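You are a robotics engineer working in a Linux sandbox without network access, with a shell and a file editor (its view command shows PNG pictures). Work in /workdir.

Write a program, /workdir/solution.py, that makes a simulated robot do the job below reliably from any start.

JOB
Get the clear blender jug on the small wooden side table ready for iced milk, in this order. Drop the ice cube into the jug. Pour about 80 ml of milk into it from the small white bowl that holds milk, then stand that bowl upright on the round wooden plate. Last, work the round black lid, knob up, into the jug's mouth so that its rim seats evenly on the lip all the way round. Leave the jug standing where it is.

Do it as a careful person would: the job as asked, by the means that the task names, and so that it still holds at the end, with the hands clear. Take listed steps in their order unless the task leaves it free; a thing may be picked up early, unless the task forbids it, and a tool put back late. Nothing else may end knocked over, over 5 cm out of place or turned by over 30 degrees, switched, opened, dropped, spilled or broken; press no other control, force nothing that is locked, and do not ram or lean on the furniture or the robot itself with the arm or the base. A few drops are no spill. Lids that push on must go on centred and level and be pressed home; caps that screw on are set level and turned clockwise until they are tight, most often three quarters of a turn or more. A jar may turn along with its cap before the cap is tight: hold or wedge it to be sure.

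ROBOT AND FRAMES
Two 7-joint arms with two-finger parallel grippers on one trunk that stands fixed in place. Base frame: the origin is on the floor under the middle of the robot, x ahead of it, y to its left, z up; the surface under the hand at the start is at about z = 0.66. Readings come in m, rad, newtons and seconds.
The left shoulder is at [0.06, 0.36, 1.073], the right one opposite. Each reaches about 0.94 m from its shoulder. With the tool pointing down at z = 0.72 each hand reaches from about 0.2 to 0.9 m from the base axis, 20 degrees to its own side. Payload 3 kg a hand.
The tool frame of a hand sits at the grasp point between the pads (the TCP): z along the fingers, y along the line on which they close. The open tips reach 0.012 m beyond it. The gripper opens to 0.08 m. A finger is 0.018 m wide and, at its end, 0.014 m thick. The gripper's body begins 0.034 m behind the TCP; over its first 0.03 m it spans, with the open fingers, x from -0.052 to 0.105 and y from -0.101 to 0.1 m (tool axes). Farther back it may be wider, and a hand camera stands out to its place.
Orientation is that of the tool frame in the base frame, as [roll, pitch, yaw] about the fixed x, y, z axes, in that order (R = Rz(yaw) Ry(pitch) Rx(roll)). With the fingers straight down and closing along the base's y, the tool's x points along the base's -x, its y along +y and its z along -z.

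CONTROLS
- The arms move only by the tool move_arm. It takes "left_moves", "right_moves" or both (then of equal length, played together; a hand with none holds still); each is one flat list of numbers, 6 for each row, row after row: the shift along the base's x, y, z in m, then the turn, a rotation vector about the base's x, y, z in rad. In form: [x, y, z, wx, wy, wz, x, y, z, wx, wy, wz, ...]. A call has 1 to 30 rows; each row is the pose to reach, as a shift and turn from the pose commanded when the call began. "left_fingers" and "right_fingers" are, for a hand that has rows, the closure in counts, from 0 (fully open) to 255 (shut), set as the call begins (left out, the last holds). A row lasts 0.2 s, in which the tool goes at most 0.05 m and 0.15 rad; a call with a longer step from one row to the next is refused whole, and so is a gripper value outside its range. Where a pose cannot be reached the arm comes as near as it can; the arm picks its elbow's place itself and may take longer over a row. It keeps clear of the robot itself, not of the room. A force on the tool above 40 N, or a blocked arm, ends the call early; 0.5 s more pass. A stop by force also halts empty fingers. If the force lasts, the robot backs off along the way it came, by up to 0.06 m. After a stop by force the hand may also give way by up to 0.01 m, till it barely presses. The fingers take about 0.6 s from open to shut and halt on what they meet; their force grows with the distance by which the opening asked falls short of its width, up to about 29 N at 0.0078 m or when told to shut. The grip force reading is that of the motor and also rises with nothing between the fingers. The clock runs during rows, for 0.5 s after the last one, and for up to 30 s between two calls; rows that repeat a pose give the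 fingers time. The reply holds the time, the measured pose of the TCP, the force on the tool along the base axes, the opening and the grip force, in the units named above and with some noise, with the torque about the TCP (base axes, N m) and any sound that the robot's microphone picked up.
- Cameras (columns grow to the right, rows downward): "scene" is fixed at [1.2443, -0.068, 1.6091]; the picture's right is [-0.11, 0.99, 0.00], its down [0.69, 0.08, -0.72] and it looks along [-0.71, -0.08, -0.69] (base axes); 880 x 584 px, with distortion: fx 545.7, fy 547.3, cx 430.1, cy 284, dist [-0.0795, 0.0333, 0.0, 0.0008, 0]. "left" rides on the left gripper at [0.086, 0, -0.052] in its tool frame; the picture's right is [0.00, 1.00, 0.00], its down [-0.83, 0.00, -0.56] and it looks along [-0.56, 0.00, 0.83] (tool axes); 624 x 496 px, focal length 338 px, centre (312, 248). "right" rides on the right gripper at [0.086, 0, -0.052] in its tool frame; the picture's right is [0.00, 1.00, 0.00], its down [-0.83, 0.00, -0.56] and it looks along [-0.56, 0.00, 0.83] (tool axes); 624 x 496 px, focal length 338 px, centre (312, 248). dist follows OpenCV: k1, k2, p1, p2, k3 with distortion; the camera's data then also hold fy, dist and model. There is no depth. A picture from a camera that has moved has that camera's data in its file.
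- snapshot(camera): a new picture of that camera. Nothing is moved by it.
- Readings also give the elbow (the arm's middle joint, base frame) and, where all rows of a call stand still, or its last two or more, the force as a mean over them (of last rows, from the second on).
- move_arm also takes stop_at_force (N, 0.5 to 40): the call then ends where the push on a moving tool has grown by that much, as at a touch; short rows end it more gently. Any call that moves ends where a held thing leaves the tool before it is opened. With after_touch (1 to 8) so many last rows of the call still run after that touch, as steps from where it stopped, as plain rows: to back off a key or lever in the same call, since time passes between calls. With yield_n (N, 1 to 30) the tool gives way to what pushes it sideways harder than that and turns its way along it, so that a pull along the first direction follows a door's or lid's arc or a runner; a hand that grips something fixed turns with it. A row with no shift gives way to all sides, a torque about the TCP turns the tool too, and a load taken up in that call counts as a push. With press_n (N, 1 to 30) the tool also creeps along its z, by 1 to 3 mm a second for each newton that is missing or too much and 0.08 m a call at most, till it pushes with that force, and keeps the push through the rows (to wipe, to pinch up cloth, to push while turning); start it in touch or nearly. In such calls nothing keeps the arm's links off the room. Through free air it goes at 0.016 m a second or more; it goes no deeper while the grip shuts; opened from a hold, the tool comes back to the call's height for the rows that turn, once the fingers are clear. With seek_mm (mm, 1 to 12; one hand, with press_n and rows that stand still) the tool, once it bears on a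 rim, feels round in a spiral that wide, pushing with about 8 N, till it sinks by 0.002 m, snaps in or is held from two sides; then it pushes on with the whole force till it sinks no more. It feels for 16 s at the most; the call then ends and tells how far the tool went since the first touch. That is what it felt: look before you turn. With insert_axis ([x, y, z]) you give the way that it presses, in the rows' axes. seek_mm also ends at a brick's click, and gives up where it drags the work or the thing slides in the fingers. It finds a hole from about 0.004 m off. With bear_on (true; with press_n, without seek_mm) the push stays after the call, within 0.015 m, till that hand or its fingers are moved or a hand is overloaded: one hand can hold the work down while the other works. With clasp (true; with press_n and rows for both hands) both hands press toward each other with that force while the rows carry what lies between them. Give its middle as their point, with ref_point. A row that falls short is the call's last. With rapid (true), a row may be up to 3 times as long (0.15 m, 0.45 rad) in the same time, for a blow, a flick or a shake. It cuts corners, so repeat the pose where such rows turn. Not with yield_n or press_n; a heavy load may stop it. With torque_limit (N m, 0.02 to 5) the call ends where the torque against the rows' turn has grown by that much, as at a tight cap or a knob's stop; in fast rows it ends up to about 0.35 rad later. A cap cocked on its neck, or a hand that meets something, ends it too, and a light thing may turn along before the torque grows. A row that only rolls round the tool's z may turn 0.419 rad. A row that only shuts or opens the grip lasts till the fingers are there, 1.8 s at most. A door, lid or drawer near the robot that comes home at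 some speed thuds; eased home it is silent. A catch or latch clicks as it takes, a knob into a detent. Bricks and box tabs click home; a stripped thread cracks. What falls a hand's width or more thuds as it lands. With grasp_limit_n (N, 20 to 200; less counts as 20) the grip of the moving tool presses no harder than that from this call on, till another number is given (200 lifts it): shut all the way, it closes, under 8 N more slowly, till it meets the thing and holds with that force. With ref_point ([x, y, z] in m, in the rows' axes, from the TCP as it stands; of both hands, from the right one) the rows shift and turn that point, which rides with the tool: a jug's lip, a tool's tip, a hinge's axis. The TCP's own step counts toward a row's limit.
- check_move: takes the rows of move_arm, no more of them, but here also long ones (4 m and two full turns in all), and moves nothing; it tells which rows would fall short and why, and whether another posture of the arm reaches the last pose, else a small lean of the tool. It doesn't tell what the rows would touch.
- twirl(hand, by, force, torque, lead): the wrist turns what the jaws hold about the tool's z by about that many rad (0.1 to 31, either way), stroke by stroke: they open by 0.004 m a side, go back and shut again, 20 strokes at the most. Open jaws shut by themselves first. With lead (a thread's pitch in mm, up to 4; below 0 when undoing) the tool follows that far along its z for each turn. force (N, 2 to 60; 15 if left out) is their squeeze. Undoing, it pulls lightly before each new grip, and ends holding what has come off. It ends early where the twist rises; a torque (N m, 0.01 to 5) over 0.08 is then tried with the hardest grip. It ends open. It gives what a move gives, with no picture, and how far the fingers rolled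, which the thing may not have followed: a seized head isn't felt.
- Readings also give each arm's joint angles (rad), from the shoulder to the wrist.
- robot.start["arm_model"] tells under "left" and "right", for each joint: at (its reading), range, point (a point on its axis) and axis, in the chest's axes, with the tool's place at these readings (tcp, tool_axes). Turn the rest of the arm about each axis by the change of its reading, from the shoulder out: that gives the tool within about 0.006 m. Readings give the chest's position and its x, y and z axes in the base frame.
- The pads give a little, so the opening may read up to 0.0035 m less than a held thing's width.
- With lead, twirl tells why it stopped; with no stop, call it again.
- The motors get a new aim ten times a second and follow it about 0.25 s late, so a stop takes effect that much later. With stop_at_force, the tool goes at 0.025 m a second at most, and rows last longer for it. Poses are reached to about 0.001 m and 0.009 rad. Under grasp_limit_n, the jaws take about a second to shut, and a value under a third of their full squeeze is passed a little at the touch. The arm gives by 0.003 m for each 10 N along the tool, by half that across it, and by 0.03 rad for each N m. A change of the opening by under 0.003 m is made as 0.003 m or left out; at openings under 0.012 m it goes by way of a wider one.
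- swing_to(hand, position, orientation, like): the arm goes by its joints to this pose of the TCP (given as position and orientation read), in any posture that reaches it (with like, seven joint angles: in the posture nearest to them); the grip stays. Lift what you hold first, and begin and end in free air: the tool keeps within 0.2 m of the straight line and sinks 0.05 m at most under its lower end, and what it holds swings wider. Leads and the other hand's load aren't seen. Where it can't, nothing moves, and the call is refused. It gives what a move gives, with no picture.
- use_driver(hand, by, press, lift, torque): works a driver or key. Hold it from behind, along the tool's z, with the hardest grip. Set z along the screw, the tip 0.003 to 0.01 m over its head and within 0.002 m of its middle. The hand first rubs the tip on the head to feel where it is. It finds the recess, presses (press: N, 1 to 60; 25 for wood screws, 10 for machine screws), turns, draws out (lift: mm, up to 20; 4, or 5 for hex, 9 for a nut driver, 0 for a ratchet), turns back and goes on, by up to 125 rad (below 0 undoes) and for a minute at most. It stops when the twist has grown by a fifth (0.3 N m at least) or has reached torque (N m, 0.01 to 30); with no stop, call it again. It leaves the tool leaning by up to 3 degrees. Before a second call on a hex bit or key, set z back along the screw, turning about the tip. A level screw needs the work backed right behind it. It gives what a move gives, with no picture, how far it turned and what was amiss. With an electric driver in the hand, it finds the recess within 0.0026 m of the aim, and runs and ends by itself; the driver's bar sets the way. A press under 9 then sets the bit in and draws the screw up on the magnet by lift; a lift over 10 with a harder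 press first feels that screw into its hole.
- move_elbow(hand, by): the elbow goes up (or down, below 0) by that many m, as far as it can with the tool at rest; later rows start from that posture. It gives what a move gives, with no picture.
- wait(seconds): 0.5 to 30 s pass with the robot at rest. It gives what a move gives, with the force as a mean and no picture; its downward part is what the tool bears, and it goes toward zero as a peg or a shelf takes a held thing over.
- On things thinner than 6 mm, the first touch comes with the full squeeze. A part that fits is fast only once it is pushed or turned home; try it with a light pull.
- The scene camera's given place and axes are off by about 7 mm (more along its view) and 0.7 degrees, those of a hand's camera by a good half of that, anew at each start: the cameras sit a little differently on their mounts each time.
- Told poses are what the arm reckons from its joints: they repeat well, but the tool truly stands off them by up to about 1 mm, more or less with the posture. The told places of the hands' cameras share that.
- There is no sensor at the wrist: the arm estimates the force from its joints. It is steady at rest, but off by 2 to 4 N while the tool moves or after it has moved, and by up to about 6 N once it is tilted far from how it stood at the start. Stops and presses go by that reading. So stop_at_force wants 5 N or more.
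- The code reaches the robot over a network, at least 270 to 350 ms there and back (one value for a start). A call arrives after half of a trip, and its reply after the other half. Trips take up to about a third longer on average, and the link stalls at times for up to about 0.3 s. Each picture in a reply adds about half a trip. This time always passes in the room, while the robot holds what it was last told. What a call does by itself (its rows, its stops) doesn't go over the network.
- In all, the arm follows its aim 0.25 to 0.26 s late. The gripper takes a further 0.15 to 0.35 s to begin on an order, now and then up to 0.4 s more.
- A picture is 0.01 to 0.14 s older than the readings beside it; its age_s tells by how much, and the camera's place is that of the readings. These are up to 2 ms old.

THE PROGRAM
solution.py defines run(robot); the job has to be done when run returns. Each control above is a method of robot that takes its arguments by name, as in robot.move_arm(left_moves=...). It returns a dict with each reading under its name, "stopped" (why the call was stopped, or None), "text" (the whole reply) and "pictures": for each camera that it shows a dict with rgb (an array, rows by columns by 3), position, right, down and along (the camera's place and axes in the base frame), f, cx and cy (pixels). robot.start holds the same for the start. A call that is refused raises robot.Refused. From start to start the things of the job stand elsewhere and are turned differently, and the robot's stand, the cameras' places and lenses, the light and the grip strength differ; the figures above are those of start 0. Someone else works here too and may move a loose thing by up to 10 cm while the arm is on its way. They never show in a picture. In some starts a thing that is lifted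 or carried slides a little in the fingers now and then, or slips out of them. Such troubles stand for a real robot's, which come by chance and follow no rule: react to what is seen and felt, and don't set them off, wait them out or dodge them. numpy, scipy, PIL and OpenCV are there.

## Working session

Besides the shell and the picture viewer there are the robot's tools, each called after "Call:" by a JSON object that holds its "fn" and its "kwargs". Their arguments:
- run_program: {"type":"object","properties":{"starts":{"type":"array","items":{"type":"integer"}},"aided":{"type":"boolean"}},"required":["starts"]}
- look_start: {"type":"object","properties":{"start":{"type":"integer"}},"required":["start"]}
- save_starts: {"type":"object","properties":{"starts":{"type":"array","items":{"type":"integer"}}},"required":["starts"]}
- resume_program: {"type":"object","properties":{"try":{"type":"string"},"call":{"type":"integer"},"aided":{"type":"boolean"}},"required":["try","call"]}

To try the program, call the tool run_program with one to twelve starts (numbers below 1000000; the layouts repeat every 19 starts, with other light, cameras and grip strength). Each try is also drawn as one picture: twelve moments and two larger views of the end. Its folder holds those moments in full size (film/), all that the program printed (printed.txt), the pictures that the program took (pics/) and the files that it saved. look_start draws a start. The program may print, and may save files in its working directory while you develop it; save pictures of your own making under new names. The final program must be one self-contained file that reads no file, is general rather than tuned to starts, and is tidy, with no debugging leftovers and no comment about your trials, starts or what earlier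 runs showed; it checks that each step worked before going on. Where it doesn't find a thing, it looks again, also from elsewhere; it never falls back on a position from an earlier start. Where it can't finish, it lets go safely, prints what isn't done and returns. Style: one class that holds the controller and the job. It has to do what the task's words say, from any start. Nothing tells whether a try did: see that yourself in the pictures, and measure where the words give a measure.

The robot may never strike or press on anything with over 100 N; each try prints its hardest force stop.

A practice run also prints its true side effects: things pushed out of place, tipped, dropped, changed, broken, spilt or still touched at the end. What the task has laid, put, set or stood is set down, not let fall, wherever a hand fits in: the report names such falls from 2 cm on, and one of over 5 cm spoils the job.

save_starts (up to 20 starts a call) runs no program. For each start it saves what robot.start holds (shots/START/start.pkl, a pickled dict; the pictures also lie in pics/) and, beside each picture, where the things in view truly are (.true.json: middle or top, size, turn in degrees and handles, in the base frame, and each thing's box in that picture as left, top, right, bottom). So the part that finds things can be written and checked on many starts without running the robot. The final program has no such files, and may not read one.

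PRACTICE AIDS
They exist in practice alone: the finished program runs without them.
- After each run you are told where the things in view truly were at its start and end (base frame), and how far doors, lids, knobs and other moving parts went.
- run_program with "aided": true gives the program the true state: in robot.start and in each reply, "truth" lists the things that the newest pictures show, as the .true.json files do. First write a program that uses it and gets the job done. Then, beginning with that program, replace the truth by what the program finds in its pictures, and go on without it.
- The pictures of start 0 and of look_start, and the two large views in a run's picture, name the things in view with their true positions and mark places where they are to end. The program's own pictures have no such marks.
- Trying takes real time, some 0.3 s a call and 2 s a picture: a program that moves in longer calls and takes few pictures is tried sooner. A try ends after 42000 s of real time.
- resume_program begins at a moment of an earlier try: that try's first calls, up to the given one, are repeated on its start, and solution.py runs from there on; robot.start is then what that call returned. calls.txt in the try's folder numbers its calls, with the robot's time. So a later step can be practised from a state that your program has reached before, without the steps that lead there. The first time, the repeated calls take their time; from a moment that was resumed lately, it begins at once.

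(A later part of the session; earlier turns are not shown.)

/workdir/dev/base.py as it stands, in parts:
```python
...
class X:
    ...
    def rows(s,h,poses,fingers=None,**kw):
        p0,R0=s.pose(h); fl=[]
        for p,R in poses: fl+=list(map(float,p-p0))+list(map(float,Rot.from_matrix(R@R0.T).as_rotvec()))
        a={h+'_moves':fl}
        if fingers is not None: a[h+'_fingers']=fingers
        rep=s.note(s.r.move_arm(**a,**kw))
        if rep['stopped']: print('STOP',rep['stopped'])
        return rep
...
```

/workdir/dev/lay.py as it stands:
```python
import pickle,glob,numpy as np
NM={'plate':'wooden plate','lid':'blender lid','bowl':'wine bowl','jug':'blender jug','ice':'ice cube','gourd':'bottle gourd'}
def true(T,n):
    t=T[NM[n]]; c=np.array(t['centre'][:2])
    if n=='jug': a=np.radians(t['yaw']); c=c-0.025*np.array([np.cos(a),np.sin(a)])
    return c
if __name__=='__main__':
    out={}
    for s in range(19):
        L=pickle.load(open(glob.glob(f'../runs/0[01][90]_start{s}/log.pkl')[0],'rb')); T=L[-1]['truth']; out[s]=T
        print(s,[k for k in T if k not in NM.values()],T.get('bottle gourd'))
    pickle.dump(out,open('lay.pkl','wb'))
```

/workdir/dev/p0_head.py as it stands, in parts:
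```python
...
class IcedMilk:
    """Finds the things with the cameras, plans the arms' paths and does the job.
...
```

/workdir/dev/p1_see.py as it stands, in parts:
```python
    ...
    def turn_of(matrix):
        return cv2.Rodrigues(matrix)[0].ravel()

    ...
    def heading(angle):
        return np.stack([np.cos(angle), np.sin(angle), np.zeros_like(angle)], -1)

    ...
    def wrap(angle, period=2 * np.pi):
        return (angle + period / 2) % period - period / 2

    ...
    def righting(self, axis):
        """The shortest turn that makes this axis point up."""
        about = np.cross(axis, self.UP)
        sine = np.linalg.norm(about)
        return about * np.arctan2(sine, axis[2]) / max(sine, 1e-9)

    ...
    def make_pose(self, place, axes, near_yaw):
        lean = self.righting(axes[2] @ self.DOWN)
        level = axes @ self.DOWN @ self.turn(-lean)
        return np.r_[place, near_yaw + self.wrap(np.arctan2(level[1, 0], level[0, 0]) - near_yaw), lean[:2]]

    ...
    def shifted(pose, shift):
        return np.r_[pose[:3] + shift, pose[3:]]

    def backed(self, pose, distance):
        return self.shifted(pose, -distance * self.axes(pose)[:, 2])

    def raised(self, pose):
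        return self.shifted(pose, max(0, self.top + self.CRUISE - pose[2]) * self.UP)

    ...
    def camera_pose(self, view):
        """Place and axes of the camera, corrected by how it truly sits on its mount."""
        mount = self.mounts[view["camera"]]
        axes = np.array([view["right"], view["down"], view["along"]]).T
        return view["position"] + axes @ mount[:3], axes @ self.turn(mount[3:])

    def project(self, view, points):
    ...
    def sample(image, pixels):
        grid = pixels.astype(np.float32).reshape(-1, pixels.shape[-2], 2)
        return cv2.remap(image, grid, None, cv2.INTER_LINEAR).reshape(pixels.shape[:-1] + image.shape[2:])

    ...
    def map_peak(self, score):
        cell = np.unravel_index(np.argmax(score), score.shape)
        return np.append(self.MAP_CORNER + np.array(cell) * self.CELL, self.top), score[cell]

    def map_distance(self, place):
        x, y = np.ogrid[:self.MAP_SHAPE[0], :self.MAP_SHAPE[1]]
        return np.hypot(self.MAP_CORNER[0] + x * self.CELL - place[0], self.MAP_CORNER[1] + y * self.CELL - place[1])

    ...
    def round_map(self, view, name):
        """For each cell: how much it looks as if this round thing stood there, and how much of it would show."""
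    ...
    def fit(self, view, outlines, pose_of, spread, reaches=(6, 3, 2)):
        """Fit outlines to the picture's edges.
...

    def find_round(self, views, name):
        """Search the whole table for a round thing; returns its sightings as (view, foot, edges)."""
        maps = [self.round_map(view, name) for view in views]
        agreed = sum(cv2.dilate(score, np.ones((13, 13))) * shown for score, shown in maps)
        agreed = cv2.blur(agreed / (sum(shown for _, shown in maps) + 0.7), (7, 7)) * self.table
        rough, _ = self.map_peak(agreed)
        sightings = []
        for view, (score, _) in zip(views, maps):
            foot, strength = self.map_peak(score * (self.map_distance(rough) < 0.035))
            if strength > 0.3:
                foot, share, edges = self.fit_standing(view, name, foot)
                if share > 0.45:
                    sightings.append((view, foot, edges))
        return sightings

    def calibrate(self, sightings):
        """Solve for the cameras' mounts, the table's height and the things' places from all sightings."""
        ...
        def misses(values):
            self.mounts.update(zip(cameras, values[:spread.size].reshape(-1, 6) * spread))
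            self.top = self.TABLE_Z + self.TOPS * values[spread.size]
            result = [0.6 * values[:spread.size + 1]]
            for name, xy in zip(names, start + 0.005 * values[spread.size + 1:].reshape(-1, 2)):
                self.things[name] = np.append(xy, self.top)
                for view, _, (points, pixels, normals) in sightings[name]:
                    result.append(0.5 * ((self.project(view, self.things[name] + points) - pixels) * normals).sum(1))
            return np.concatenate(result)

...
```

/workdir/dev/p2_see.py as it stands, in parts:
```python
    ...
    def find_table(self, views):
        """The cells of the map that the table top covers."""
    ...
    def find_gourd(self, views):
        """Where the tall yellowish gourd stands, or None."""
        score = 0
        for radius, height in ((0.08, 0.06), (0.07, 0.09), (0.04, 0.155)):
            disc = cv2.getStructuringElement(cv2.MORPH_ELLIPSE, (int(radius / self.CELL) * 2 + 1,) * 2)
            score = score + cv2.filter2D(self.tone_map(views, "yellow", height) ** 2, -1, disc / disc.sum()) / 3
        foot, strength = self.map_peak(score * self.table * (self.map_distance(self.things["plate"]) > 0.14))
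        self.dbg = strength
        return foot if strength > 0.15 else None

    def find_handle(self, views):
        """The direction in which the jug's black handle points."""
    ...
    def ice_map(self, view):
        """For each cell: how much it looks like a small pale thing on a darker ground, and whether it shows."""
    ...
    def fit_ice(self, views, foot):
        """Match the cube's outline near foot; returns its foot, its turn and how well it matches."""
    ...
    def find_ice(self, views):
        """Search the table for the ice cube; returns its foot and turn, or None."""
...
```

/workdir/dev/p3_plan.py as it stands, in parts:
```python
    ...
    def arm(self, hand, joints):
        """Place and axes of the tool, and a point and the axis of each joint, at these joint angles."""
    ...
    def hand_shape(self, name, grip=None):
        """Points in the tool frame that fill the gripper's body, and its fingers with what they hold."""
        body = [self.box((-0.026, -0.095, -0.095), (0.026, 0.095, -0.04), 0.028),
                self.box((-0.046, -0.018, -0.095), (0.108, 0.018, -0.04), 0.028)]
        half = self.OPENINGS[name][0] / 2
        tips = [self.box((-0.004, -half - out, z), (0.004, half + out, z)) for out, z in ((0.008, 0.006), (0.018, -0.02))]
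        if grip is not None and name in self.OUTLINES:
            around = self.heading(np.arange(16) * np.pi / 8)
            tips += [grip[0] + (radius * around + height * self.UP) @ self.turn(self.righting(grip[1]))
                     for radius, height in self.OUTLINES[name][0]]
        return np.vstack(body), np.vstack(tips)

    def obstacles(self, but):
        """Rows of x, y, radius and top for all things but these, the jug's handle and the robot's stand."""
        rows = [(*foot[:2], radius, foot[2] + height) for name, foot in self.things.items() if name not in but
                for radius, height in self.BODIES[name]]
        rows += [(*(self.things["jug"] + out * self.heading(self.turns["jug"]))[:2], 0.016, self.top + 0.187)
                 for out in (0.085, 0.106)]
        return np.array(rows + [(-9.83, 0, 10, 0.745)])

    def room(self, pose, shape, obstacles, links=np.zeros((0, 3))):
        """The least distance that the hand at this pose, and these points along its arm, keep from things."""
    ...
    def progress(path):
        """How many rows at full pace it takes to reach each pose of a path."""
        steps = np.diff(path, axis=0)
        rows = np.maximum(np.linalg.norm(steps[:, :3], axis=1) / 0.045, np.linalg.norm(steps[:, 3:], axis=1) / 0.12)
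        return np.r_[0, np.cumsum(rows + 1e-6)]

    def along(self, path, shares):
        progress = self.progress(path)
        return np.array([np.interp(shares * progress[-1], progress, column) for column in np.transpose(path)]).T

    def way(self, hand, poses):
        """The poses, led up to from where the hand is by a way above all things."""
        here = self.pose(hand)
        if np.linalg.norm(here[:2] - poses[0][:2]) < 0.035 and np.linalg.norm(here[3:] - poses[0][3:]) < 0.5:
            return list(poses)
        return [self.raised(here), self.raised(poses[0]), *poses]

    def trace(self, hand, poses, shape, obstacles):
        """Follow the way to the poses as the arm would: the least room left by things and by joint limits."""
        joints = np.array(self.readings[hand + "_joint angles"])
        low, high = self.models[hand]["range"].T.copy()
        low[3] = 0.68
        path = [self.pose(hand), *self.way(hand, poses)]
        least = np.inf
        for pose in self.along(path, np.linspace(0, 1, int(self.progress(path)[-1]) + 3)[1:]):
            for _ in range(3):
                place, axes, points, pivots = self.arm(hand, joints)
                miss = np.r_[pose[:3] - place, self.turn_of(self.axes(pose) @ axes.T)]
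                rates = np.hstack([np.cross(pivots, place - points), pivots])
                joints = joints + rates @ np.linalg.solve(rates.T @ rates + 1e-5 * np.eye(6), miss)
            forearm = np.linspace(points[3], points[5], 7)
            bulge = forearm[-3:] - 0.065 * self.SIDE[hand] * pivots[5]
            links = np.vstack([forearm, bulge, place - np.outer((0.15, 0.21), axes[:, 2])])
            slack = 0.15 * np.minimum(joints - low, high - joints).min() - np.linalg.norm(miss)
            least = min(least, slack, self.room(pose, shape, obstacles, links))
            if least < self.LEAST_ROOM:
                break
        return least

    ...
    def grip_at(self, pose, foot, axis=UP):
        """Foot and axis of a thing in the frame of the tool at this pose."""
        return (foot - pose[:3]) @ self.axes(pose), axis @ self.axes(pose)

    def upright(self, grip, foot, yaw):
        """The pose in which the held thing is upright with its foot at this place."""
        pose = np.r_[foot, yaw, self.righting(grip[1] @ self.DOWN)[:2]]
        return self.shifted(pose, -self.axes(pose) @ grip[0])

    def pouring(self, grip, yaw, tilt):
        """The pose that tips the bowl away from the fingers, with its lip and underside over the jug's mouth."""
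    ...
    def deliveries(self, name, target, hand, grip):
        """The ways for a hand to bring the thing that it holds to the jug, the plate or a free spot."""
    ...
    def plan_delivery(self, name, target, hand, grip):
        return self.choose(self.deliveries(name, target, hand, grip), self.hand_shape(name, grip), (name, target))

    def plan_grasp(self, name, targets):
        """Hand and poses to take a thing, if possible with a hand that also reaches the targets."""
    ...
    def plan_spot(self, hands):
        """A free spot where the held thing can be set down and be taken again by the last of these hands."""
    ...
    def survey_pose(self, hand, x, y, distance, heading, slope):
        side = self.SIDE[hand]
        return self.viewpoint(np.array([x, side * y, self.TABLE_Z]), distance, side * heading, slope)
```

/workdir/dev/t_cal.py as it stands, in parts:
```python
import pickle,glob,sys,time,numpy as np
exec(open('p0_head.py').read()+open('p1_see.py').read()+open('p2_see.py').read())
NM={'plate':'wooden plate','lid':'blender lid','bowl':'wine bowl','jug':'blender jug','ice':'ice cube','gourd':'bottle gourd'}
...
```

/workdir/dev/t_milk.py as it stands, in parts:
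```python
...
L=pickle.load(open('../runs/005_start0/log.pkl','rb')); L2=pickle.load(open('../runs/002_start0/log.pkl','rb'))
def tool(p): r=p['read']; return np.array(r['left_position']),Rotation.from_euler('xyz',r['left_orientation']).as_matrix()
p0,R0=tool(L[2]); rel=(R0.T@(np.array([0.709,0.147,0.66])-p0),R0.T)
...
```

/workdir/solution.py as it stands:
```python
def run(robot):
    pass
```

```bash
cd /workdir/dev && cat > p4_move.py <<'E'
    # ------------------------------------------------------------------ moving

    def pose(self, hand):
        joints = self.readings[hand + "_joint angles"]
        axes = Rotation.from_euler("xyz", self.readings[hand + "_orientation"]).as_matrix()
        near_yaw = self.SIDE[hand] * (joints[6] - joints[0] - joints[2])
        return self.make_pose(self.readings[hand + "_position"], axes, near_yaw)

    def width(self, hand):
        return self.readings[hand + "_width"]

    def send(self, paths, **options):
        """One call of move_arm through these poses of each hand; returns why it stopped early, or None."""
        for hand, poses in paths.items():
            here = self.pose(hand)
            rows = [np.r_[pose[:3] - here[:3], self.turn_of(self.axes(pose) @ self.axes(here).T)] for pose in poses]
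            options[hand + "_moves"] = np.ravel(rows).tolist()
        self.readings = self.robot.move_arm(**options)
        return self.readings["stopped"]

    def follow(self, ways, pace=None):
        """Take the hands smoothly through their poses, and check that they arrive."""
        pace = pace or {"bowl": 0.7, None: 1.0}.get(self.held, 0.8)
        paths = {hand: [self.pose(hand), *poses] for hand, poses in ways.items()}
        rows = max(self.progress(path)[-1] for path in paths.values()) * np.pi / 2 / pace
        legs = int(np.ceil(rows / 28))
        ease = (1 - np.cos(np.linspace(0, np.pi, int(rows / legs) + 3)[1:])) / 2
        for leg in range(legs):
            stopped = self.send({hand: self.along(path, (leg + ease) / legs) for hand, path in paths.items()})
            if stopped:
                raise RuntimeError(f"a move was stopped: {stopped}")
        for hand, path in paths.items():
            if np.linalg.norm(self.pose(hand)[:3] - path[-1][:3]) > 0.012:
                raise RuntimeError(f"the {hand} hand fell short of its pose")

    def touch(self, hand, pose, step=0.005):
        """Go slowly to the pose; returns True where something is met on the way."""
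        here = self.pose(hand)
        rows = min(30, int(np.linalg.norm(pose[:3] - here[:3]) / step) + 1)
        return bool(self.send({hand: np.linspace(here, pose, rows + 1)[1:]}, stop_at_force=8))

    def stay(self, hand, rows, **options):
        self.readings = self.robot.move_arm(**{hand + "_moves": [0.0] * 6 * rows}, **options)

    def set_fingers(self, hand, opening):
        self.stay(hand, 1, **{hand + "_fingers": int(round(255 * (1 - opening / 0.08)))})

    def press(self, hand, force):
        """Push straight down with this force, then take the load off again."""
        self.stay(hand, 12, press_n=force, insert_axis=[0, 0, -1])
        self.send({hand: [self.shifted(self.pose(hand), 0.00027 * force * self.UP)] * 2})

    def rest(self, hand):
        """Put a hand out of the way at its own side, with the arm in its first resting posture."""
        here, pose = self.pose(hand), self.survey_pose(hand, *self.REST)
        if self.progress([here, pose])[-1] > 0.3:
            self.follow({hand: [self.raised(here), pose]})
        joints = self.readings[hand + "_joint angles"]
        like = self.rest_joints.setdefault(hand, list(joints))
        if np.abs(np.subtract(joints, like)).max() > 0.4:
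            self.readings = self.robot.swing_to(hand=hand, position=list(self.readings[hand + "_position"]),
                                                orientation=list(self.readings[hand + "_orientation"]), like=like)

    # ------------------------------------------------------------------ looking round

    def survey(self, wanted):
        """Find the things on the table, looking from more places as long as a wanted one is missing."""
        views = []
        for number, place in enumerate(self.SURVEY):
            self.follow({hand: [self.survey_pose(hand, *place)] for hand in self.HANDS})
            views += [self.look(hand) for hand in self.HANDS]
            if number >= self.SURVEY.index(self.REST):
                self.find_all(views, wanted)
                if all(name in self.things for name in wanted):
                    break
        for hand in self.HANDS:
            self.rest(hand)
        missing = [name for name in wanted if name not in self.things]
        if missing:
            raise RuntimeError("not found: " + ", ".join(missing))

    def look_again(self, hand, name):
        """Correct a thing's place from close by; returns how far off it was."""
        view, before = self.look(hand), self.things[name]
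        near = self.map_distance(before) < 0.04
        if name == "ice":
            foot, _ = self.map_peak(np.prod(self.ice_map(view), 0) * near)
            foot, turn, share = self.fit_ice([view], foot)
            self.turns[name] = turn
        else:
            foot, _ = self.map_peak(self.round_map(view, name)[0] * near)
            foot, _, share = self.fit_free(view, name, foot, self.UP, 1e-4)
        print(f"saw {name} {foot.round(4)} off {(foot - before).round(4)} share {share:.2f}")  #DBG
        if share < 0.4:
            raise RuntimeError(f"the {name} is not where it was seen")
        self.things[name] = np.r_[foot[:2], self.top]
        return self.things[name] - before

    def holding(self):
        _, least, most = self.OPENINGS[self.held]
        return least <= self.width(self.holder) <= most

    def check_grip(self):
        """Make sure that the thing is still held, and see how it sits in the fingers now."""
        if not self.holding():
            raise RuntimeError(f"the {self.held} is not in the fingers")
        if self.held == "ice":
            return None
        view, pose = self.look(self.holder), self.pose(self.holder)
        foot, axis, share = self.fit_free(view, self.held, *self.carried(), 0.1)
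        self.grip = self.grip_at(pose, foot, axis)
        print(f"grip {self.held} {self.grip[0].round(4)} tilt {np.degrees(axis[:2]).round(1)} share {share:.2f} w {self.width(self.holder)}")  #DBG
        if share < 0.3:
            raise RuntimeError(f"the {self.held} has slid in the fingers")
        return view

    def carried(self):
        """Foot and axis of the held thing in the base frame."""
        pose = self.pose(self.holder)
        return pose[:3] + self.axes(pose) @ self.grip[0], self.axes(pose) @ self.grip[1]

E
cat > p5_job.py <<'E'
    # ------------------------------------------------------------------ handling things

    def pick(self, name, targets):
        """Take a thing from the table, looking at it again just before the fingers get to it."""
        for _ in range(5):
            plan = self.plan_grasp(name, targets)
            if plan is None:
                raise RuntimeError(f"no hand can get at the {name}")
            hand, poses = plan
            self.rest(self.OTHER[hand])
            self.set_fingers(hand, self.OPENINGS[name][0])
            self.follow({hand: self.way(hand, poses[:-1])})
            shift = self.look_again(hand, name)
            if np.linalg.norm(shift) > 0.008:
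                continue
            poses = [self.shifted(pose, shift) for pose in poses]
            self.follow({hand: [self.backed(poses[-1], 0.028)]})
            if self.touch(hand, poses[-1]):
                raise RuntimeError(f"the fingers met something on the way to the {name}")
            self.set_fingers(hand, 0)
            self.held, self.holder, self.grip = name, hand, self.grip_at(self.pose(hand), self.things[name])
            print(f"pick {name} {hand} {np.degrees(poses[-1][3:]).round()} w {self.width(hand)}")  #DBG
            if name == "bowl" and self.width(hand) > 0.0036:
                # The pads do not lie flush on the wall here: try a little further round the rim.
                self.let_go()
                self.turns[name] += np.pi / 8
                continue
            lifted = poses[-2::-1] if name == "ice" else [self.shifted(poses[-1], 0.015 * self.UP)]
            self.follow({hand: lifted}, 0.3)
            self.check_grip()
            return
        raise RuntimeError(f"no firm hold on the {name}")

    def let_go(self):
        hand, name, self.held = self.holder, self.held, None
        self.set_fingers(hand, self.OPENINGS[name][0])
        self.turns[name] = self.wrap(self.pose(hand)[3], np.pi / 2)
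        self.follow({hand: [self.backed(self.pose(hand), 0.05)]}, 0.4)

    def bring(self, name, *targets):
        """Carry a thing to above the first target; returns the poses that deliver it.

        Where the hand that can take it does not reach the target, it changes hands by way of the table.
        """
        for _ in range(5):
            if self.held is None:
                self.pick(name, targets)
            hand, target = self.holder, targets[0]
            plan = self.plan_delivery(name, target, hand, self.grip)
            if plan is None:
                self.put(name, self.plan_spot((hand, self.OTHER[hand])))
                continue
            poses = plan[1]
            above = self.raised(poses[0])
            in_sight = target in self.things and name != "lid"
            if in_sight:
                above[:2] = self.things[target][:2]
                if self.trace(hand, [above], self.hand_shape(name, self.grip), self.obstacles((name,))) < self.LEAST_ROOM:
                    above = self.raised(poses[0])
            print(f"bring {name} {target} {hand} {np.degrees(poses[-1][3:]).round()} t {self.readings['clock']}")  #DBG
            self.follow({hand: [self.raised(self.pose(hand)), above]})
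            self.check_grip()
            shift = self.look_again(hand, target) if in_sight else np.zeros(3)
            if np.linalg.norm(shift) < 0.012:
                return [self.shifted(pose, shift) for pose in poses]
        raise RuntimeError(f"the {name} could not be brought to its place")

    def put(self, name, target):
        """Set a thing down gently on the plate or at a free spot."""
        yaw = self.bring(name, target)[-1][3]
        hand, seat = self.holder, self.seat(target)
        self.follow({hand: self.way(hand, [self.upright(self.grip, seat + 0.03 * self.UP, yaw)])})
        self.check_grip()
        self.follow({hand: [self.upright(self.grip, seat + 0.008 * self.UP, yaw)]}, 0.3)
        self.touch(hand, self.upright(self.grip, seat - 0.002 * self.UP, yaw), 0.0015)
        foot, _ = self.carried()
        print(f"put {name} {foot.round(4)} {self.readings['stopped']} F {self.readings[hand + '_contact_force']}")  #DBG
        if foot[2] > seat[2] + 0.006:
            raise RuntimeError(f"the {name} met something above its place")
        self.things[name] = np.r_[foot[:2], seat[2]]
        self.let_go()

    def free_hands(self):
        """Set down what is still held, and take both hands out of the way."""
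        if self.held and self.holding():
            self.put(self.held, self.plan_spot((self.holder,)))
        elif self.held:
            self.let_go()
        for hand in self.HANDS:
            self.rest(hand)

    # ------------------------------------------------------------------ the job

    def drop_ice(self):
        poses = self.bring("ice", "jug")
        hand = self.holder
        self.follow({hand: [self.raised(poses[0]), self.shifted(poses[0], 0.045 * self.UP)]})
        self.look(hand)  #DBG
        if self.touch(hand, poses[0]):
            raise RuntimeError("the hand met something at the jug's mouth")
        self.check_grip()
        self.let_go()
        del self.things["ice"]
        self.look(hand)  #DBG
        self.follow({hand: [self.raised(poses[0])]})
        self.look(hand)  #DBG

    def measure_milk(self):
        """How many ml the held bowl holds, once the milk has settled."""
        self.readings = self.robot.wait(seconds=1.5)
        return self.find_milk(self.check_grip(), *self.carried())

    def pour_milk(self):
        """Tip the bowl as far as leaves the right amount in it; measure, and add to it if it was too little."""
        yaw = self.bring("bowl", "jug", "plate")[0][3]
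        hand, error = self.holder, -5.0
        for _ in range(5):
            self.follow({hand: [self.pouring(self.grip, yaw, 0)]})
            left = self.measure_milk()
            if self.milk_at_first is None:
                self.milk_at_first = left
            else:
                error = left - aim
            print(f"milk {left:.1f} poured {self.milk_at_first - left:.1f}")  #DBG
            if self.milk_at_first - left > self.MILK_ML - 6:
                return
            aim = self.milk_at_first - self.MILK_ML - error
            tilt = np.radians(np.interp(aim, (0, 8, 20, 35, 48, 67, 87, 112), (65, 52, 45, 40, 35, 30, 25, 20)))
            poses = [self.pouring(self.grip, yaw, angle) for angle in np.linspace(0, tilt, 9)]
            self.follow({hand: poses}, 0.5)
            self.readings = self.robot.wait(seconds=4)
            self.look(hand)  #DBG
            self.follow({hand: poses[::-1]}, 0.5)
        raise RuntimeError("too little milk comes out")

    def stand_bowl(self):
        self.put("bowl", "plate")
        self.look(self.holder)  #DBG

    def seat_lid(self):
        self.turns.pop("lid", None)
        grip = self.grip_at(np.r_[0.0425 * self.UP, 0, 0, 0], np.zeros(3))
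        first = self.plan_grasp("lid", ("jug",))[0]
        hand, poses = self.plan_delivery("lid", "jug", first, grip) or self.plan_delivery("lid", "jug", self.OTHER[first], grip)
        self.rest(self.OTHER[hand])
        self.set_fingers(hand, 0)
        self.follow({hand: self.way(hand, [self.raised(poses[0])])})
        self.look_again(hand, "jug")
        self.follow({hand: [self.shifted(poses[0], 0.02 * self.UP)]})
        self.look_again(hand, "jug")
        yaw = self.bring("lid", "jug")[0][3]
        hand, seat = self.holder, self.seat("jug")
        for shift in [np.zeros(3), *(0.005 * self.heading(np.arange(6) * np.pi / 3))]:
            self.follow({hand: [self.upright(self.grip, seat + shift + 0.019 * self.UP, yaw)]})
            self.touch(hand, self.upright(self.grip, seat + shift - 0.003 * self.UP, yaw), 0.001)
            gap = self.carried()[0][2] - seat[2]
            print(f"lid gap {gap:.4f} at {self.pose(hand).round(4)} F {self.readings[hand + '_contact_force']}")  #DBG
            if gap < 0.004:
                break
            self.follow({hand: [self.upright(self.grip, seat + shift + 0.019 * self.UP, yaw)]})
        self.press(hand, 30)
        print(f"pressed {self.pose(hand).round(4)} F {self.readings[hand + '_contact_force']}")  #DBG
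        self.let_go()
        self.look(hand)  #DBG

    def work(self):
        steps = [("the ice cube is not in the jug", self.drop_ice, ("ice", "jug", "bowl", "plate", "lid")),
                 ("the milk is not poured", self.pour_milk, ("jug", "bowl", "plate", "lid")),
                 ("the bowl is not on the plate", self.stand_bowl, ("jug", "bowl", "plate", "lid")),
                 ("the lid is not seated", self.seat_lid, ("jug", "lid"))]
        troubles, surveyed = 0, False
        while steps and troubles < 3:
            _, step, wanted = steps[0]
            try:
                if not surveyed:
                    self.free_hands()
                    self.survey(wanted)
                    surveyed = True
                step()
                steps, troubles = steps[1:], 0
            except (RuntimeError, self.robot.Refused) as trouble:
                print("Trying again:", trouble)
                troubles, surveyed = troubles + 1, False
        self.free_hands()
        for lack, _, _ in steps:
            print("Not done:", lack)


def run(robot):
    IcedMilk(robot).work()
E
python3 - <<'E'
s=open('p1_see.py').read()
s=s.replace('''    def find_round(self''','''    def fit_free(self, view, name, foot, axis, tilt):
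        """Refine foot and axis of a round thing seen from close by; also returns the share that fits."""
        axes = self.turn(-self.righting(axis))
        pivot = self.OUTLINES[name][-1][0][1] * self.UP

        def pose_of(values):
            tilted = axes @ self.turn((*values[3:], 0))
            return foot + values[:3] + (axes - tilted) @ pivot, tilted

        values, share, _ = self.fit(view, self.OUTLINES[name][-1:], pose_of, [0.005] * 3 + [tilt] * 2, (16, 8, 4, 2))
        foot, axes = pose_of(values)
        return foot, axes[:, 2], share

    def find_round(self''').replace('self.TOPS','0.001')
open('p1_see.py','w').write(s)
s=open('p2_see.py').read()
s=''.join(l.rstrip('\n')+'  #DBG\n' if 'self.dbg' in l else l for l in s.splitlines(True))
s+='''    def find_all(self, views, wanted):
        """Find the table and what stands on it, and learn from that how the cameras sit on their mounts."""
        self.table = self.find_table(views)
        sightings = {name: self.find_round(views, name) for name in self.OUTLINES}
        self.things, self.turns = {}, {}
        if not sightings["jug"]:
            return
        self.calibrate({name: seen for name, seen in sightings.items() if seen})
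        self.turns["jug"] = self.find_handle(views)
        gourd = self.find_gourd(views)
        if gourd is not None:
            self.things["gourd"] = gourd
        ice = self.find_ice(views) if "ice" in wanted else None
        if ice is not None:
            self.things["ice"], self.turns["ice"] = ice

    def find_milk(self, view, foot, axis):
        """The ml of milk in the bowl, from the line where it meets the far wall."""
        axes = self.turn(-self.righting(axis))
        eye = (self.camera_pose(view)[0] - foot) @ axes
        around = self.heading(np.arctan2(-eye[1], -eye[0]) + np.linspace(-0.9, 0.9, 240))
        levels = np.arange(0.008, 0.0505, 0.00025)
        radii = np.interp(levels, *self.BOWL_INSIDE)
        heights = levels[:, None] - radii[:, None] * (around @ axes[2]) / axes[2, 2]
        wall = np.interp(heights, *self.BOWL_INSIDE)[..., None] * around + heights[..., None] * self.UP
        pixels = self.project(view, foot + wall @ axes.T)
        at_rim = wall + (eye - wall) * ((self.BOWL_HEIGHT - heights) / (eye[2] - heights))[..., None]
        shown = np.floor(self.sample(view["clear"], pixels)) * (np.linalg.norm(at_rim[..., :2], axis=-1) < 0.046)
        colours = cv2.GaussianBlur(self.sample(view["log"], pixels), (0, 0), 5, sigmaY=1.2)
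        slope = np.linalg.norm(np.gradient(colours, axis=0), axis=-1)
        score = (np.minimum(slope, 4 * np.median(slope)) * shown).sum(1) / np.maximum(shown.sum(1), 80)
        line = np.argmax(ndimage.gaussian_filter1d(score, 2))
        self.dbg = levels[line], score  #DBG
        return 1e6 * np.pi * 0.00025 * (radii[:line] ** 2).sum()

'''
open('p2_see.py','w').write(s)
E
cat > tap.py <<'E'


import pickle, time
class Tap:
    def __init__(s, robot):
        s.r = robot; s.start = robot.start; s.Refused = robot.Refused; s.log = [("start", {}, s.slim(robot.start))]; s.job = None
    def slim(s, rep):
        rep = dict(rep); rep["pictures"] = {c: {k: v for k, v in p.items() if k != "rgb"} for c, p in rep.get("pictures", {}).items()}; return rep
    def state(s):
        return pickle.dumps({k: (np.packbits(v) if k == "table" else v) for k, v in vars(s.job).items() if k not in ("robot", "readings", "dbg", "models", "views")})
    def __getattr__(s, n):
        def call(**kw):
            st = s.state()
            try: rep = getattr(s.r, n)(**kw)
            except s.Refused as e:
                s.log.append((n, kw, {"refused": str(e)}, st)); raise
            s.log.append((n, kw, s.slim(rep), st)); return rep
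        return call
def run(robot):
    t = Tap(robot); t.job = IcedMilk(t)
    try: MAIN(t.job)
    finally: pickle.dump(t.log, open("log.pkl", "wb")); print("clock", t.job.readings["clock"], "cpu %.0f" % time.process_time())
def MAIN(job): job.work()
E
cat > mk.py <<'E'
"""mk.py final | dev [extra.py]"""
import sys,os
os.chdir('/workdir/dev')
def source(): return ''.join(open(f).read() for f in ('p0_head.py','p1_see.py','p2_see.py','p3_plan.py','p4_move.py','p5_job.py'))
if __name__=='__main__':
    s=source()
    if sys.argv[1]=='final': s=''.join(l for l in s.splitlines(True) if '#DBG' not in l)
    else: s+=open('tap.py').read()+''.join(open(f).read() for f in sys.argv[2:])
    compile(s,'solution.py','exec'); open('../solution.py','w').write(s); print(len(s.splitlines()),'lines')
E
cat > t_plan.py <<'E'
"""kinematic mock: runs the job's logic with true places"""
import pickle,sys,time,numpy as np,mk
from lay import *
exec(compile(mk.source(),'src','exec'))
LAY=pickle.load(open('lay.pkl','rb'))
class Mock:
    class Refused(Exception): pass
    def __init__(s,n): s.start=pickle.load(open(f'../shots/{n}/start.pkl','rb')); s.r=dict(s.start); s.calls=0; s.drift=0; s.bowl=0; s.near=9
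    def move_arm(s,**kw):
        J=s.J; r=s.r=dict(s.r); s.calls+=1
        for h in J.HANDS:
            if h+'_moves' not in kw: continue
            rows=np.reshape(kw[h+'_moves'],(-1,6)); assert len(rows)<=30
            d=np.diff(np.vstack([np.zeros(6),rows]),axis=0); assert np.linalg.norm(d[:,:3],axis=1).max()<=0.05 and np.linalg.norm(d[:,3:],axis=1).max()<=0.15,d
            q=np.array(r[h+'_joint angles']); p0,R0,_,_=J.arm(h,q)
            for row in rows:
                for _ in range(3):
                    p,R,P,A=J.arm(h,q); e=np.r_[p0+row[:3]-p,J.turn_of(J.turn(row[3:])@R0@R.T)]; M=np.hstack([np.cross(A,p-P),A])
                    q=np.clip(q+M@np.linalg.solve(M.T@M+1e-5*np.eye(6),e),*J.models[h]['range'].T)
                o=J.OTHER[h]; p2,_,P2,_=J.arm(o,np.array(r[o+'_joint angles']))
                pts=lambda p,P:np.vstack([np.linspace(P[1],P[3],6),np.linspace(P[3],P[5],6),np.linspace(P[6],p,4),[P[1]-[0,0,0.15]]])
                if o+'_moves' not in kw: s.near=min(s.near,np.linalg.norm(pts(p,P)[:,None]-pts(p2,P2),axis=-1).min())
            r[h+'_joint angles']=list(q); r[h+'_position']=list(p); r[h+'_orientation']=list(Rotation.from_matrix(R).as_euler('xyz'))
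            if h+'_fingers' in kw: r[h+'_width']=0.08*(1-kw[h+'_fingers']/255)
        r['clock']+=0.2*len(rows)+0.9; s.bowl+=(0.2*len(rows)+0.9)*(J.held=='bowl'); return r
    def wait(s,seconds): s.r['clock']+=seconds; s.bowl+=seconds; return s.r
    def swing_to(s,hand,position,orientation,like): s.r=dict(s.r); s.r[hand+'_joint angles']=like; s.drift+=1; return s.r
class Sim(IcedMilk):
    def look(s,c): return None
    def find_all(s,v,w):
        T=s.T; s.things={n:np.r_[true(T,n),0.66] for n in NM}; s.turns={n:np.radians(T[NM[n]]['yaw']) for n in('jug','ice')}; s.turns['ice']=s.wrap(s.turns['ice'],np.pi/2)
        P=np.array(list(s.things.values())); Rr=np.array([s.BODIES[n][0][0] for n in s.things])[:,None]
        lo=(((P-Rr).min(0)[:2]-0.02-s.MAP_CORNER)/s.CELL).astype(int); hi=(((P+Rr).max(0)[:2]+0.02-s.MAP_CORNER)/s.CELL).astype(int)
        s.table=np.zeros(s.MAP_SHAPE,bool); s.table[lo[0]:hi[0],lo[1]:hi[1]]=1
        if s.rng:
            for n in('ice','bowl','lid'):
                for _ in range(30):
                    p=s.things[n]+s.rng.uniform(0.04,0.1)*s.heading(s.rng.uniform(0,6.3)); O=s.obstacles((n,)); r=s.BODIES[n][0][0]; c=(p[:2]-s.MAP_CORNER)/s.CELL
                    if (np.linalg.norm(O[:,:2]-p[:2],axis=1)-O[:,2]).min()>r+0.015 and (c-r/s.CELL>lo).all() and (c+r/s.CELL<hi).all(): s.things[n]=p; break
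    def look_again(s,h,n): return np.zeros(3)
    def holding(s): return True
    def check_grip(s): pass
    def measure_milk(s): s.robot.wait(3); return 118 if s.milk_at_first is None else 40
if __name__=='__main__':
  import builtins
  for n in eval(sys.argv[1]):
    m=Mock(n%19); J=m.J=Sim(m); J.T=LAY[n%19]; J.rng=np.random.default_rng(n) if n>18 else None; out=[]; t=time.time()
    print=lambda *a:out.append(' '.join(map(str,a)))
    J.work(); print=builtins.print
    import re
    txt=' | '.join(re.sub(r' [wt] [0-9.]+$|np.float64|(?<=\.\d\d)\d+|\.(?=[ \]])','',o).replace('right','R').replace('left','L') for o in out if o.split()[0] in(('pick','bring','Trying','Not') if n<19 else ('Trying','Not')))
    print(n,re.sub(' +',' ',txt).replace('bring ','').replace('pick ','^'),'T%.0f B%.0f sw%d near %.2f cpu%.1f'%(m.r['clock'],m.bowl,m.drift,m.near,time.time()-t))
E
python3 t_plan.py "range(19)"
```

```text
Traceback (most recent call last):
  File "/workdir/dev/t_plan.py", line 49, in <module>
    J.work(); print=builtins.print
    ~~~~~~^^
  File "src", line 975, in work
  File "src", line 940, in seat_lid
TypeError: cannot unpack non-iterable NoneType object
```

```bash
cd /workdir/dev && python3 - <<'E'
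from t_plan import *
m=Mock(0); J=m.J=Sim(m); J.T=LAY[0]; J.rng=None
J.survey(())
for h in J.HANDS: print(J.pose(h).round(2),np.round(J.readings[h+'_joint angles'],2))
print(J.plan_grasp('ice',('jug',)))
grip = J.grip_at(np.r_[0.0425 * J.UP, 0, 0, 0], np.zeros(3))
sh=J.hand_shape('lid',grip); ob=J.obstacles(('lid','jug'))
print([round(float(J.trace('right',p,sh,ob)),3) for c,h,p in J.deliveries('lid','jug','right',grip)])
try: J.work()
except Exception as e: print(e)
for h in J.HANDS: print(J.pose(h).round(2),np.round(J.readings[h+'_joint angles'],2))
E
```

```text
[ 0.43  0.54  1.2  -1.25  0.   -0.17] [ 0.06 -0.5  -0.47  2.2  -0.05  1.41 -1.6 ]
[ 0.43 -0.54  1.2   1.25 -0.   -0.17] [-0.05 -0.48 -0.39  2.2  -0.    1.41 -1.64]
('right', [array([ 0.60453839, -0.33181675,  0.79426949,  0.27925268,  0.        ,
        0.25      ]), array([ 0.587891  , -0.33659031,  0.72644562,  0.27925268,  0.        ,
        0.25      ]), array([ 0.576     , -0.34      ,  0.678     ,  0.27925268,  0.        ,
        0.25      ])])
[0.001, -0.001, -0.003, 0.0, -0.004, -0.008, 0.004, -0.002, -0.006, -0.006, -0.006, -0.006, -0.006, -0.006, -0.006, -0.006, -0.006, -0.006, -0.006, -0.006, -0.006, -0.006, -0.006, -0.006, 0.003]
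pick ice right [16.  0. 14.] w 0.0
bring ice jug right [22.  0.  0.] t 36.800000000000004
pick bowl left [-45.  19.   0.] w 0.0
bring bowl jug left [-23. -32.  -0.] t 71.1
milk 118.0 poured 0.0
milk 40.0 poured 78.0
bring bowl (np.float64(0.5760000000000001), np.float64(0.08200000000000007)) left [-112.   19.    0.] t 101.89999999999998
put bowl [0.576 0.082 0.658] None F [0.0, 0.0, 0.0]
pick bowl right [ 22. -19.   0.] w 0.0
bring bowl plate right [ 45. -19.  -0.] t 144.19999999999996
put bowl [ 0.735 -0.315  0.664] None F [0.0, 0.0, 0.0]
cannot unpack non-iterable NoneType object
[ 0.43  0.54  1.2  -1.25  0.   -0.17] [-0.25 -0.45 -0.23  2.2   0.07  1.41 -1.71]
[ 0.69 -0.27  0.76  0.79 -0.34  0.  ] [ 0.02  0.73  0.13  1.9  -0.91  0.45  0.14]
```

```bash
cd /workdir/dev && python3 - <<'E'
s=open('p3_plan.py').read()
s=s.replace('''        for pose in self.along(path, np.linspace(0, 1, int(self.progress(path)[-1]) + 3)[1:]):
            for _ in range(3):''','''        for row, pose in zip(rows, self.along(path, rows / rows[-1])):
            for _ in range(3):''').replace('''        least = np.inf
''','''        progress, least = self.progress(path), np.inf
        rows = np.linspace(0, progress[-1], int(progress[-1]) + 3)[1:]
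''').replace('''            least = min(least, slack, self.room(pose, shape, obstacles, links))
''','''            if row >= progress[1]:
                least = min(least, slack, self.room(pose, shape, obstacles, links))
''')
open('p3_plan.py','w').write(s)
E
python3 t_plan.py "range(19)"
```

```text
Traceback (most recent call last):
  File "/workdir/dev/t_plan.py", line 49, in <module>
    J.work(); print=builtins.print
    ~~~~~~^^
  File "src", line 977, in work
  File "src", line 942, in seat_lid
TypeError: cannot unpack non-iterable NoneType object
```

```bash
cd /workdir/dev && python3 - <<'E'
from t_plan import *
m=Mock(0); J=m.J=Sim(m); J.T=LAY[0]; J.rng=None
try: J.work()
except Exception as e: print(e)
grip = J.grip_at(np.r_[0.0425 * J.UP, 0, 0, 0], np.zeros(3))
sh=J.hand_shape('lid',grip); ob=J.obstacles(('lid','jug')); print(ob.round(3))
for c,h,p in J.deliveries('lid','jug','right',grip)[8:20]: print(p[0].round(3),J.trace('right',p,sh,ob),J.room(p[0],sh,ob))
E
```

```text
pick ice right [16.  0. 14.] w 0.0
bring ice jug right [22.  0.  0.] t 36.300000000000004
pick bowl left [-45.  19.   0.] w 0.0
bring bowl jug left [-22. -32.  -0.] t 70.6
milk 118.0 poured 0.0
milk 40.0 poured 78.0
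bring bowl (np.float64(0.5760000000000001), np.float64(0.08200000000000007)) left [-112.   19.    0.] t 101.39999999999998
put bowl [0.576 0.082 0.658] None F [0.0, 0.0, 0.0]
pick bowl right [ 22. -19.   0.] w 0.0
bring bowl plate right [ 45. -19.  -0.] t 143.69999999999996
put bowl [ 0.735 -0.315  0.664] None F [0.0, 0.0, 0.0]
cannot unpack non-iterable NoneType object
[[ 0.735 -0.315  0.111  0.678]
 [ 0.735 -0.315  0.053  0.72 ]
 [ 0.75  -0.064  0.092  0.785]
 [ 0.75  -0.064  0.058  0.875]
 [ 0.467 -0.069  0.016  0.847]
 [ 0.487 -0.075  0.016  0.847]
 [-9.83   0.    10.     0.745]]
[ 0.386 -0.044  0.896 -1.571  0.     0.   ] 0.007602342460686878 -0.006
[ 0.386 -0.044  0.896 -1.178  0.     0.   ] -0.006 -0.006
[ 0.386 -0.044  0.896 -0.785  0.     0.   ] -0.006 -0.006
[ 0.386 -0.044  0.896 -0.393  0.     0.   ] -0.006 -0.006
[ 0.386 -0.044  0.896  0.     0.     0.   ] -0.006 -0.006
[ 0.386 -0.044  0.896  0.393  0.     0.   ] -0.006 -0.006
[ 0.386 -0.044  0.896  0.785  0.     0.   ] -0.006 -0.006
[ 0.386 -0.044  0.896  1.178  0.     0.   ] -0.006 -0.006
[ 0.386 -0.044  0.896  1.571  0.     0.   ] -0.006 -0.006
[ 0.386 -0.044  0.896  1.963  0.     0.   ] -0.006 -0.006
[ 0.386 -0.044  0.896  2.356  0.     0.   ] -0.006 -0.006
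[ 0.386 -0.044  0.896  2.749  0.     0.   ] -0.006 -0.006
```

```bash
cd /workdir/dev && python3 - <<'E'
s=open('p3_plan.py').read()
s=s.replace('''            tips += [grip[0] + (radius * around + height * self.UP) @ self.turn(self.righting(grip[1]))
                     for radius, height in self.OUTLINES[name][0]]''','''            axes = self.axes(self.upright(grip, np.zeros(3), 0))
            tips += [grip[0] + (radius * around + height * self.UP) @ axes for radius, height in self.OUTLINES[name][0]]''')
open('p3_plan.py','w').write(s)
E
python3 t_plan.py "range(19)"
```

```text
0 ^ice R [16 0 14] | ice jug R [22 0 0] | ^bowl L [-45 19 0] | bowl jug L [-22 -32 -0] | bowl ((0.57), (0.08)) L [-112 19 0] | ^bowl R [ 22 -19 0] | bowl plate R [ 45 -19 -0] | ^lid R [22 0 0] | lid jug R [68 -0 0] T212 B68 sw0 near 0.36 cpu1.3
1 ^ice R [145 0 29] | ice jug R [45 0 0] | ^bowl R [ 68 -19 0] | bowl jug R [-0 32 -0] | bowl plate R [ 22 -19 -0] | ^lid L [-90 0 0] | lid jug L [-68 0 0] T173 B48 sw0 near 0.23 cpu2.3
2 ^ice R [6 0 0] | ice jug R [68 0 0] | ^bowl L [-22 -19 0] | bowl jug L [-180 32 -0] | bowl ((0.48), (-0.02)) L [-180 -19 0] | ^bowl R [45 19 0] | bowl plate R [22 19 0] | ^lid L [-90 0 0] | lid jug L [-68 -0 -0] T220 B69 sw1 near 0.30 cpu2.1
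3 ^ice R [108 0 0] | ice jug R [45 0 0] | ^bowl L [-22 -19 0] | bowl jug L [ 0 32 -0] | bowl ((0.58), (-0.09)) L [-180 -19 0] | ^bowl R [45 19 0] | bowl plate R [22 19 0] | ^lid R [45 0 0] | lid jug R [68 -0 -0] T216 B70 sw1 near 0.39 cpu1.4
4 ^ice R [20 0 29] | ice jug R [68 0 0] | ^bowl L [-22 -19 0] | bowl jug L [-68 32 -0] | bowl ((0.59), (-0.07)) L [-180 -19 0] | ^bowl R [45 19 0] | bowl plate R [-22 19 0] | ^lid R [22 0 0] | lid jug R [68 -0 -0] T217 B70 sw0 near 0.41 cpu1.5
5 ^ice R [-61 0 14] | ice jug R [90 0 0] | ^bowl R [ 90 -19 0] | bowl jug R [180 32 -0] | bowl plate R [ 68 -19 -0] | ^lid L [22 0 0] | lid jug L [-68 0 -0] T192 B54 sw1 near 0.27 cpu2.3
6 ^ice R [-105 0 29] | ice jug R [68 0 0] | ^bowl R [22 19 0] | bowl jug R [ 90 -32 -0] | bowl plate R [ 0 19 0] | ^lid R [22 0 0] | lid jug R [68 -0 -0] T181 B51 sw0 near 0.41 cpu1.3
7 ^ice L [-11 0 0] | ice jug L [-68 0 0] | ^bowl R [ 68 -19 0] | bowl jug R [67 32 -0] | bowl plate R [112 -19 -0] | ^lid R [-68 0 0] | lid jug R [45 -0 -0] T183 B47 sw1 near 0.37 cpu1.3
8 ^ice R [12 0 14] | ice jug R [45 0 0] | ^bowl R [112 19 0] | bowl jug R [ -0 -32 0] | bowl plate R [22 19 0] | ^lid L [-90 0 0] | lid jug L [-68 -0 -0] T170 B51 sw1 near 0.27 cpu1.2
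9 ^ice R [52 0 0] | ice jug R [68 0 0] | ^bowl R [ 90 -19 0] | bowl jug R [112 32 -0] | bowl plate R [ 45 -19 -0] | ^lid R [45 0 0] | lid jug R [45 -0 -0] T154 B45 sw1 near 0.41 cpu1.1
10 ^ice L [65 0 0] | ice jug L [-45 0 0] | ^bowl R [ 90 -19 0] | bowl jug R [-0 32 -0] | bowl plate R [ 45 -19 -0] | ^lid L [-90 0 0] | lid jug L [-68 -0 -0] T188 B49 sw1 near 0.27 cpu1.3
11 ^ice R [48 0 0] | ice jug R [22 0 0] | ^bowl L [-22 -19 0] | bowl jug L [-23 32 -0] | bowl plate L [ 45 -19 0] | ^lid R [68 0 0] | lid jug R [68 0 -0] T173 B44 sw1 near 0.39 cpu1.0
12 ^ice L [-45 0 0] | ice jug L [-45 0 -17] | ^bowl R [22 19 0] | bowl jug R [ 23 -32 -0] | bowl plate R [68 19 0] | ^lid L [-22 0 0] | lid ((0.59), (0.05)) L [-45 -0 -0] | ^lid R [68 0 0] | lid jug R [45 0 -0] T215 B49 sw0 near 0.32 cpu1.2
13 ^ice R [-81 0 43] | ice jug R [68 0 0] | ^bowl L [-22 -19 0] | bowl jug L [-90 32 -0] | bowl ((0.61), (-0.01)) L [-158 -19 0] | ^bowl R [67 19 0] | bowl plate R [-22 19 0] | ^lid R [45 0 0] | lid jug R [68 -0 0] T230 B68 sw0 near 0.41 cpu1.6
14 ^ice L [-80 0 0] | ice jug L [-45 0 0] | ^bowl L [-45 -19 0] | bowl jug L [-45 32 -0] | bowl ((0.47), (0.00)) L [-202 -19 0] | ^bowl R [22 19 0] | bowl plate R [22 19 0] | ^lid L [-90 0 0] | lid jug L [-45 -0 -0] T222 B71 sw1 near 0.27 cpu1.6
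15 ^ice L [-104 0 0] | ice jug L [-68 0 0] | ^bowl L [-22 -19 0] | bowl jug L [-67 32 0] | bowl ((0.53), (-0.12)) L [-180 -19 0] | ^bowl R [45 19 0] | bowl plate R [ 0 19 0] | ^lid L [-90 0 0] | lid jug L [-68 0 0] T215 B67 sw1 near 0.26 cpu1.5
16 ^ice R [19 0 0] | ice jug R [68 0 0] | ^bowl L [-22 -19 0] | bowl jug L [-23 32 -0] | bowl ((0.61), (-0.10)) L [-202 -19 0] | ^bowl R [22 19 0] | bowl plate R [ 0 19 0] | ^lid R [45 0 0] | lid jug R [68 -0 -0] T220 B70 sw1 near 0.39 cpu1.2
17 ^ice L [7 0 0] | ice jug L [-68 0 0] | ^bowl L [-22 -19 0] | bowl jug L [-90 32 0] | bowl ((0.55), (0.07)) L [-45 -19 0] | ^bowl R [ -0 -19 0] | bowl plate R [ 22 -19 -0] | ^lid R [22 0 0] | lid jug R [68 0 -0] T211 B66 sw2 near 0.25 cpu1.3
18 ^ice R [118 0 0] | ice jug R [45 0 0] | ^bowl R [ 68 -19 0] | bowl jug R [-0 32 -0] | bowl plate R [ 68 -19 -0] | ^lid R [22 0 0] | lid jug R [45 -0 -0] T162 B48 sw1 near 0.38 cpu1.1
```

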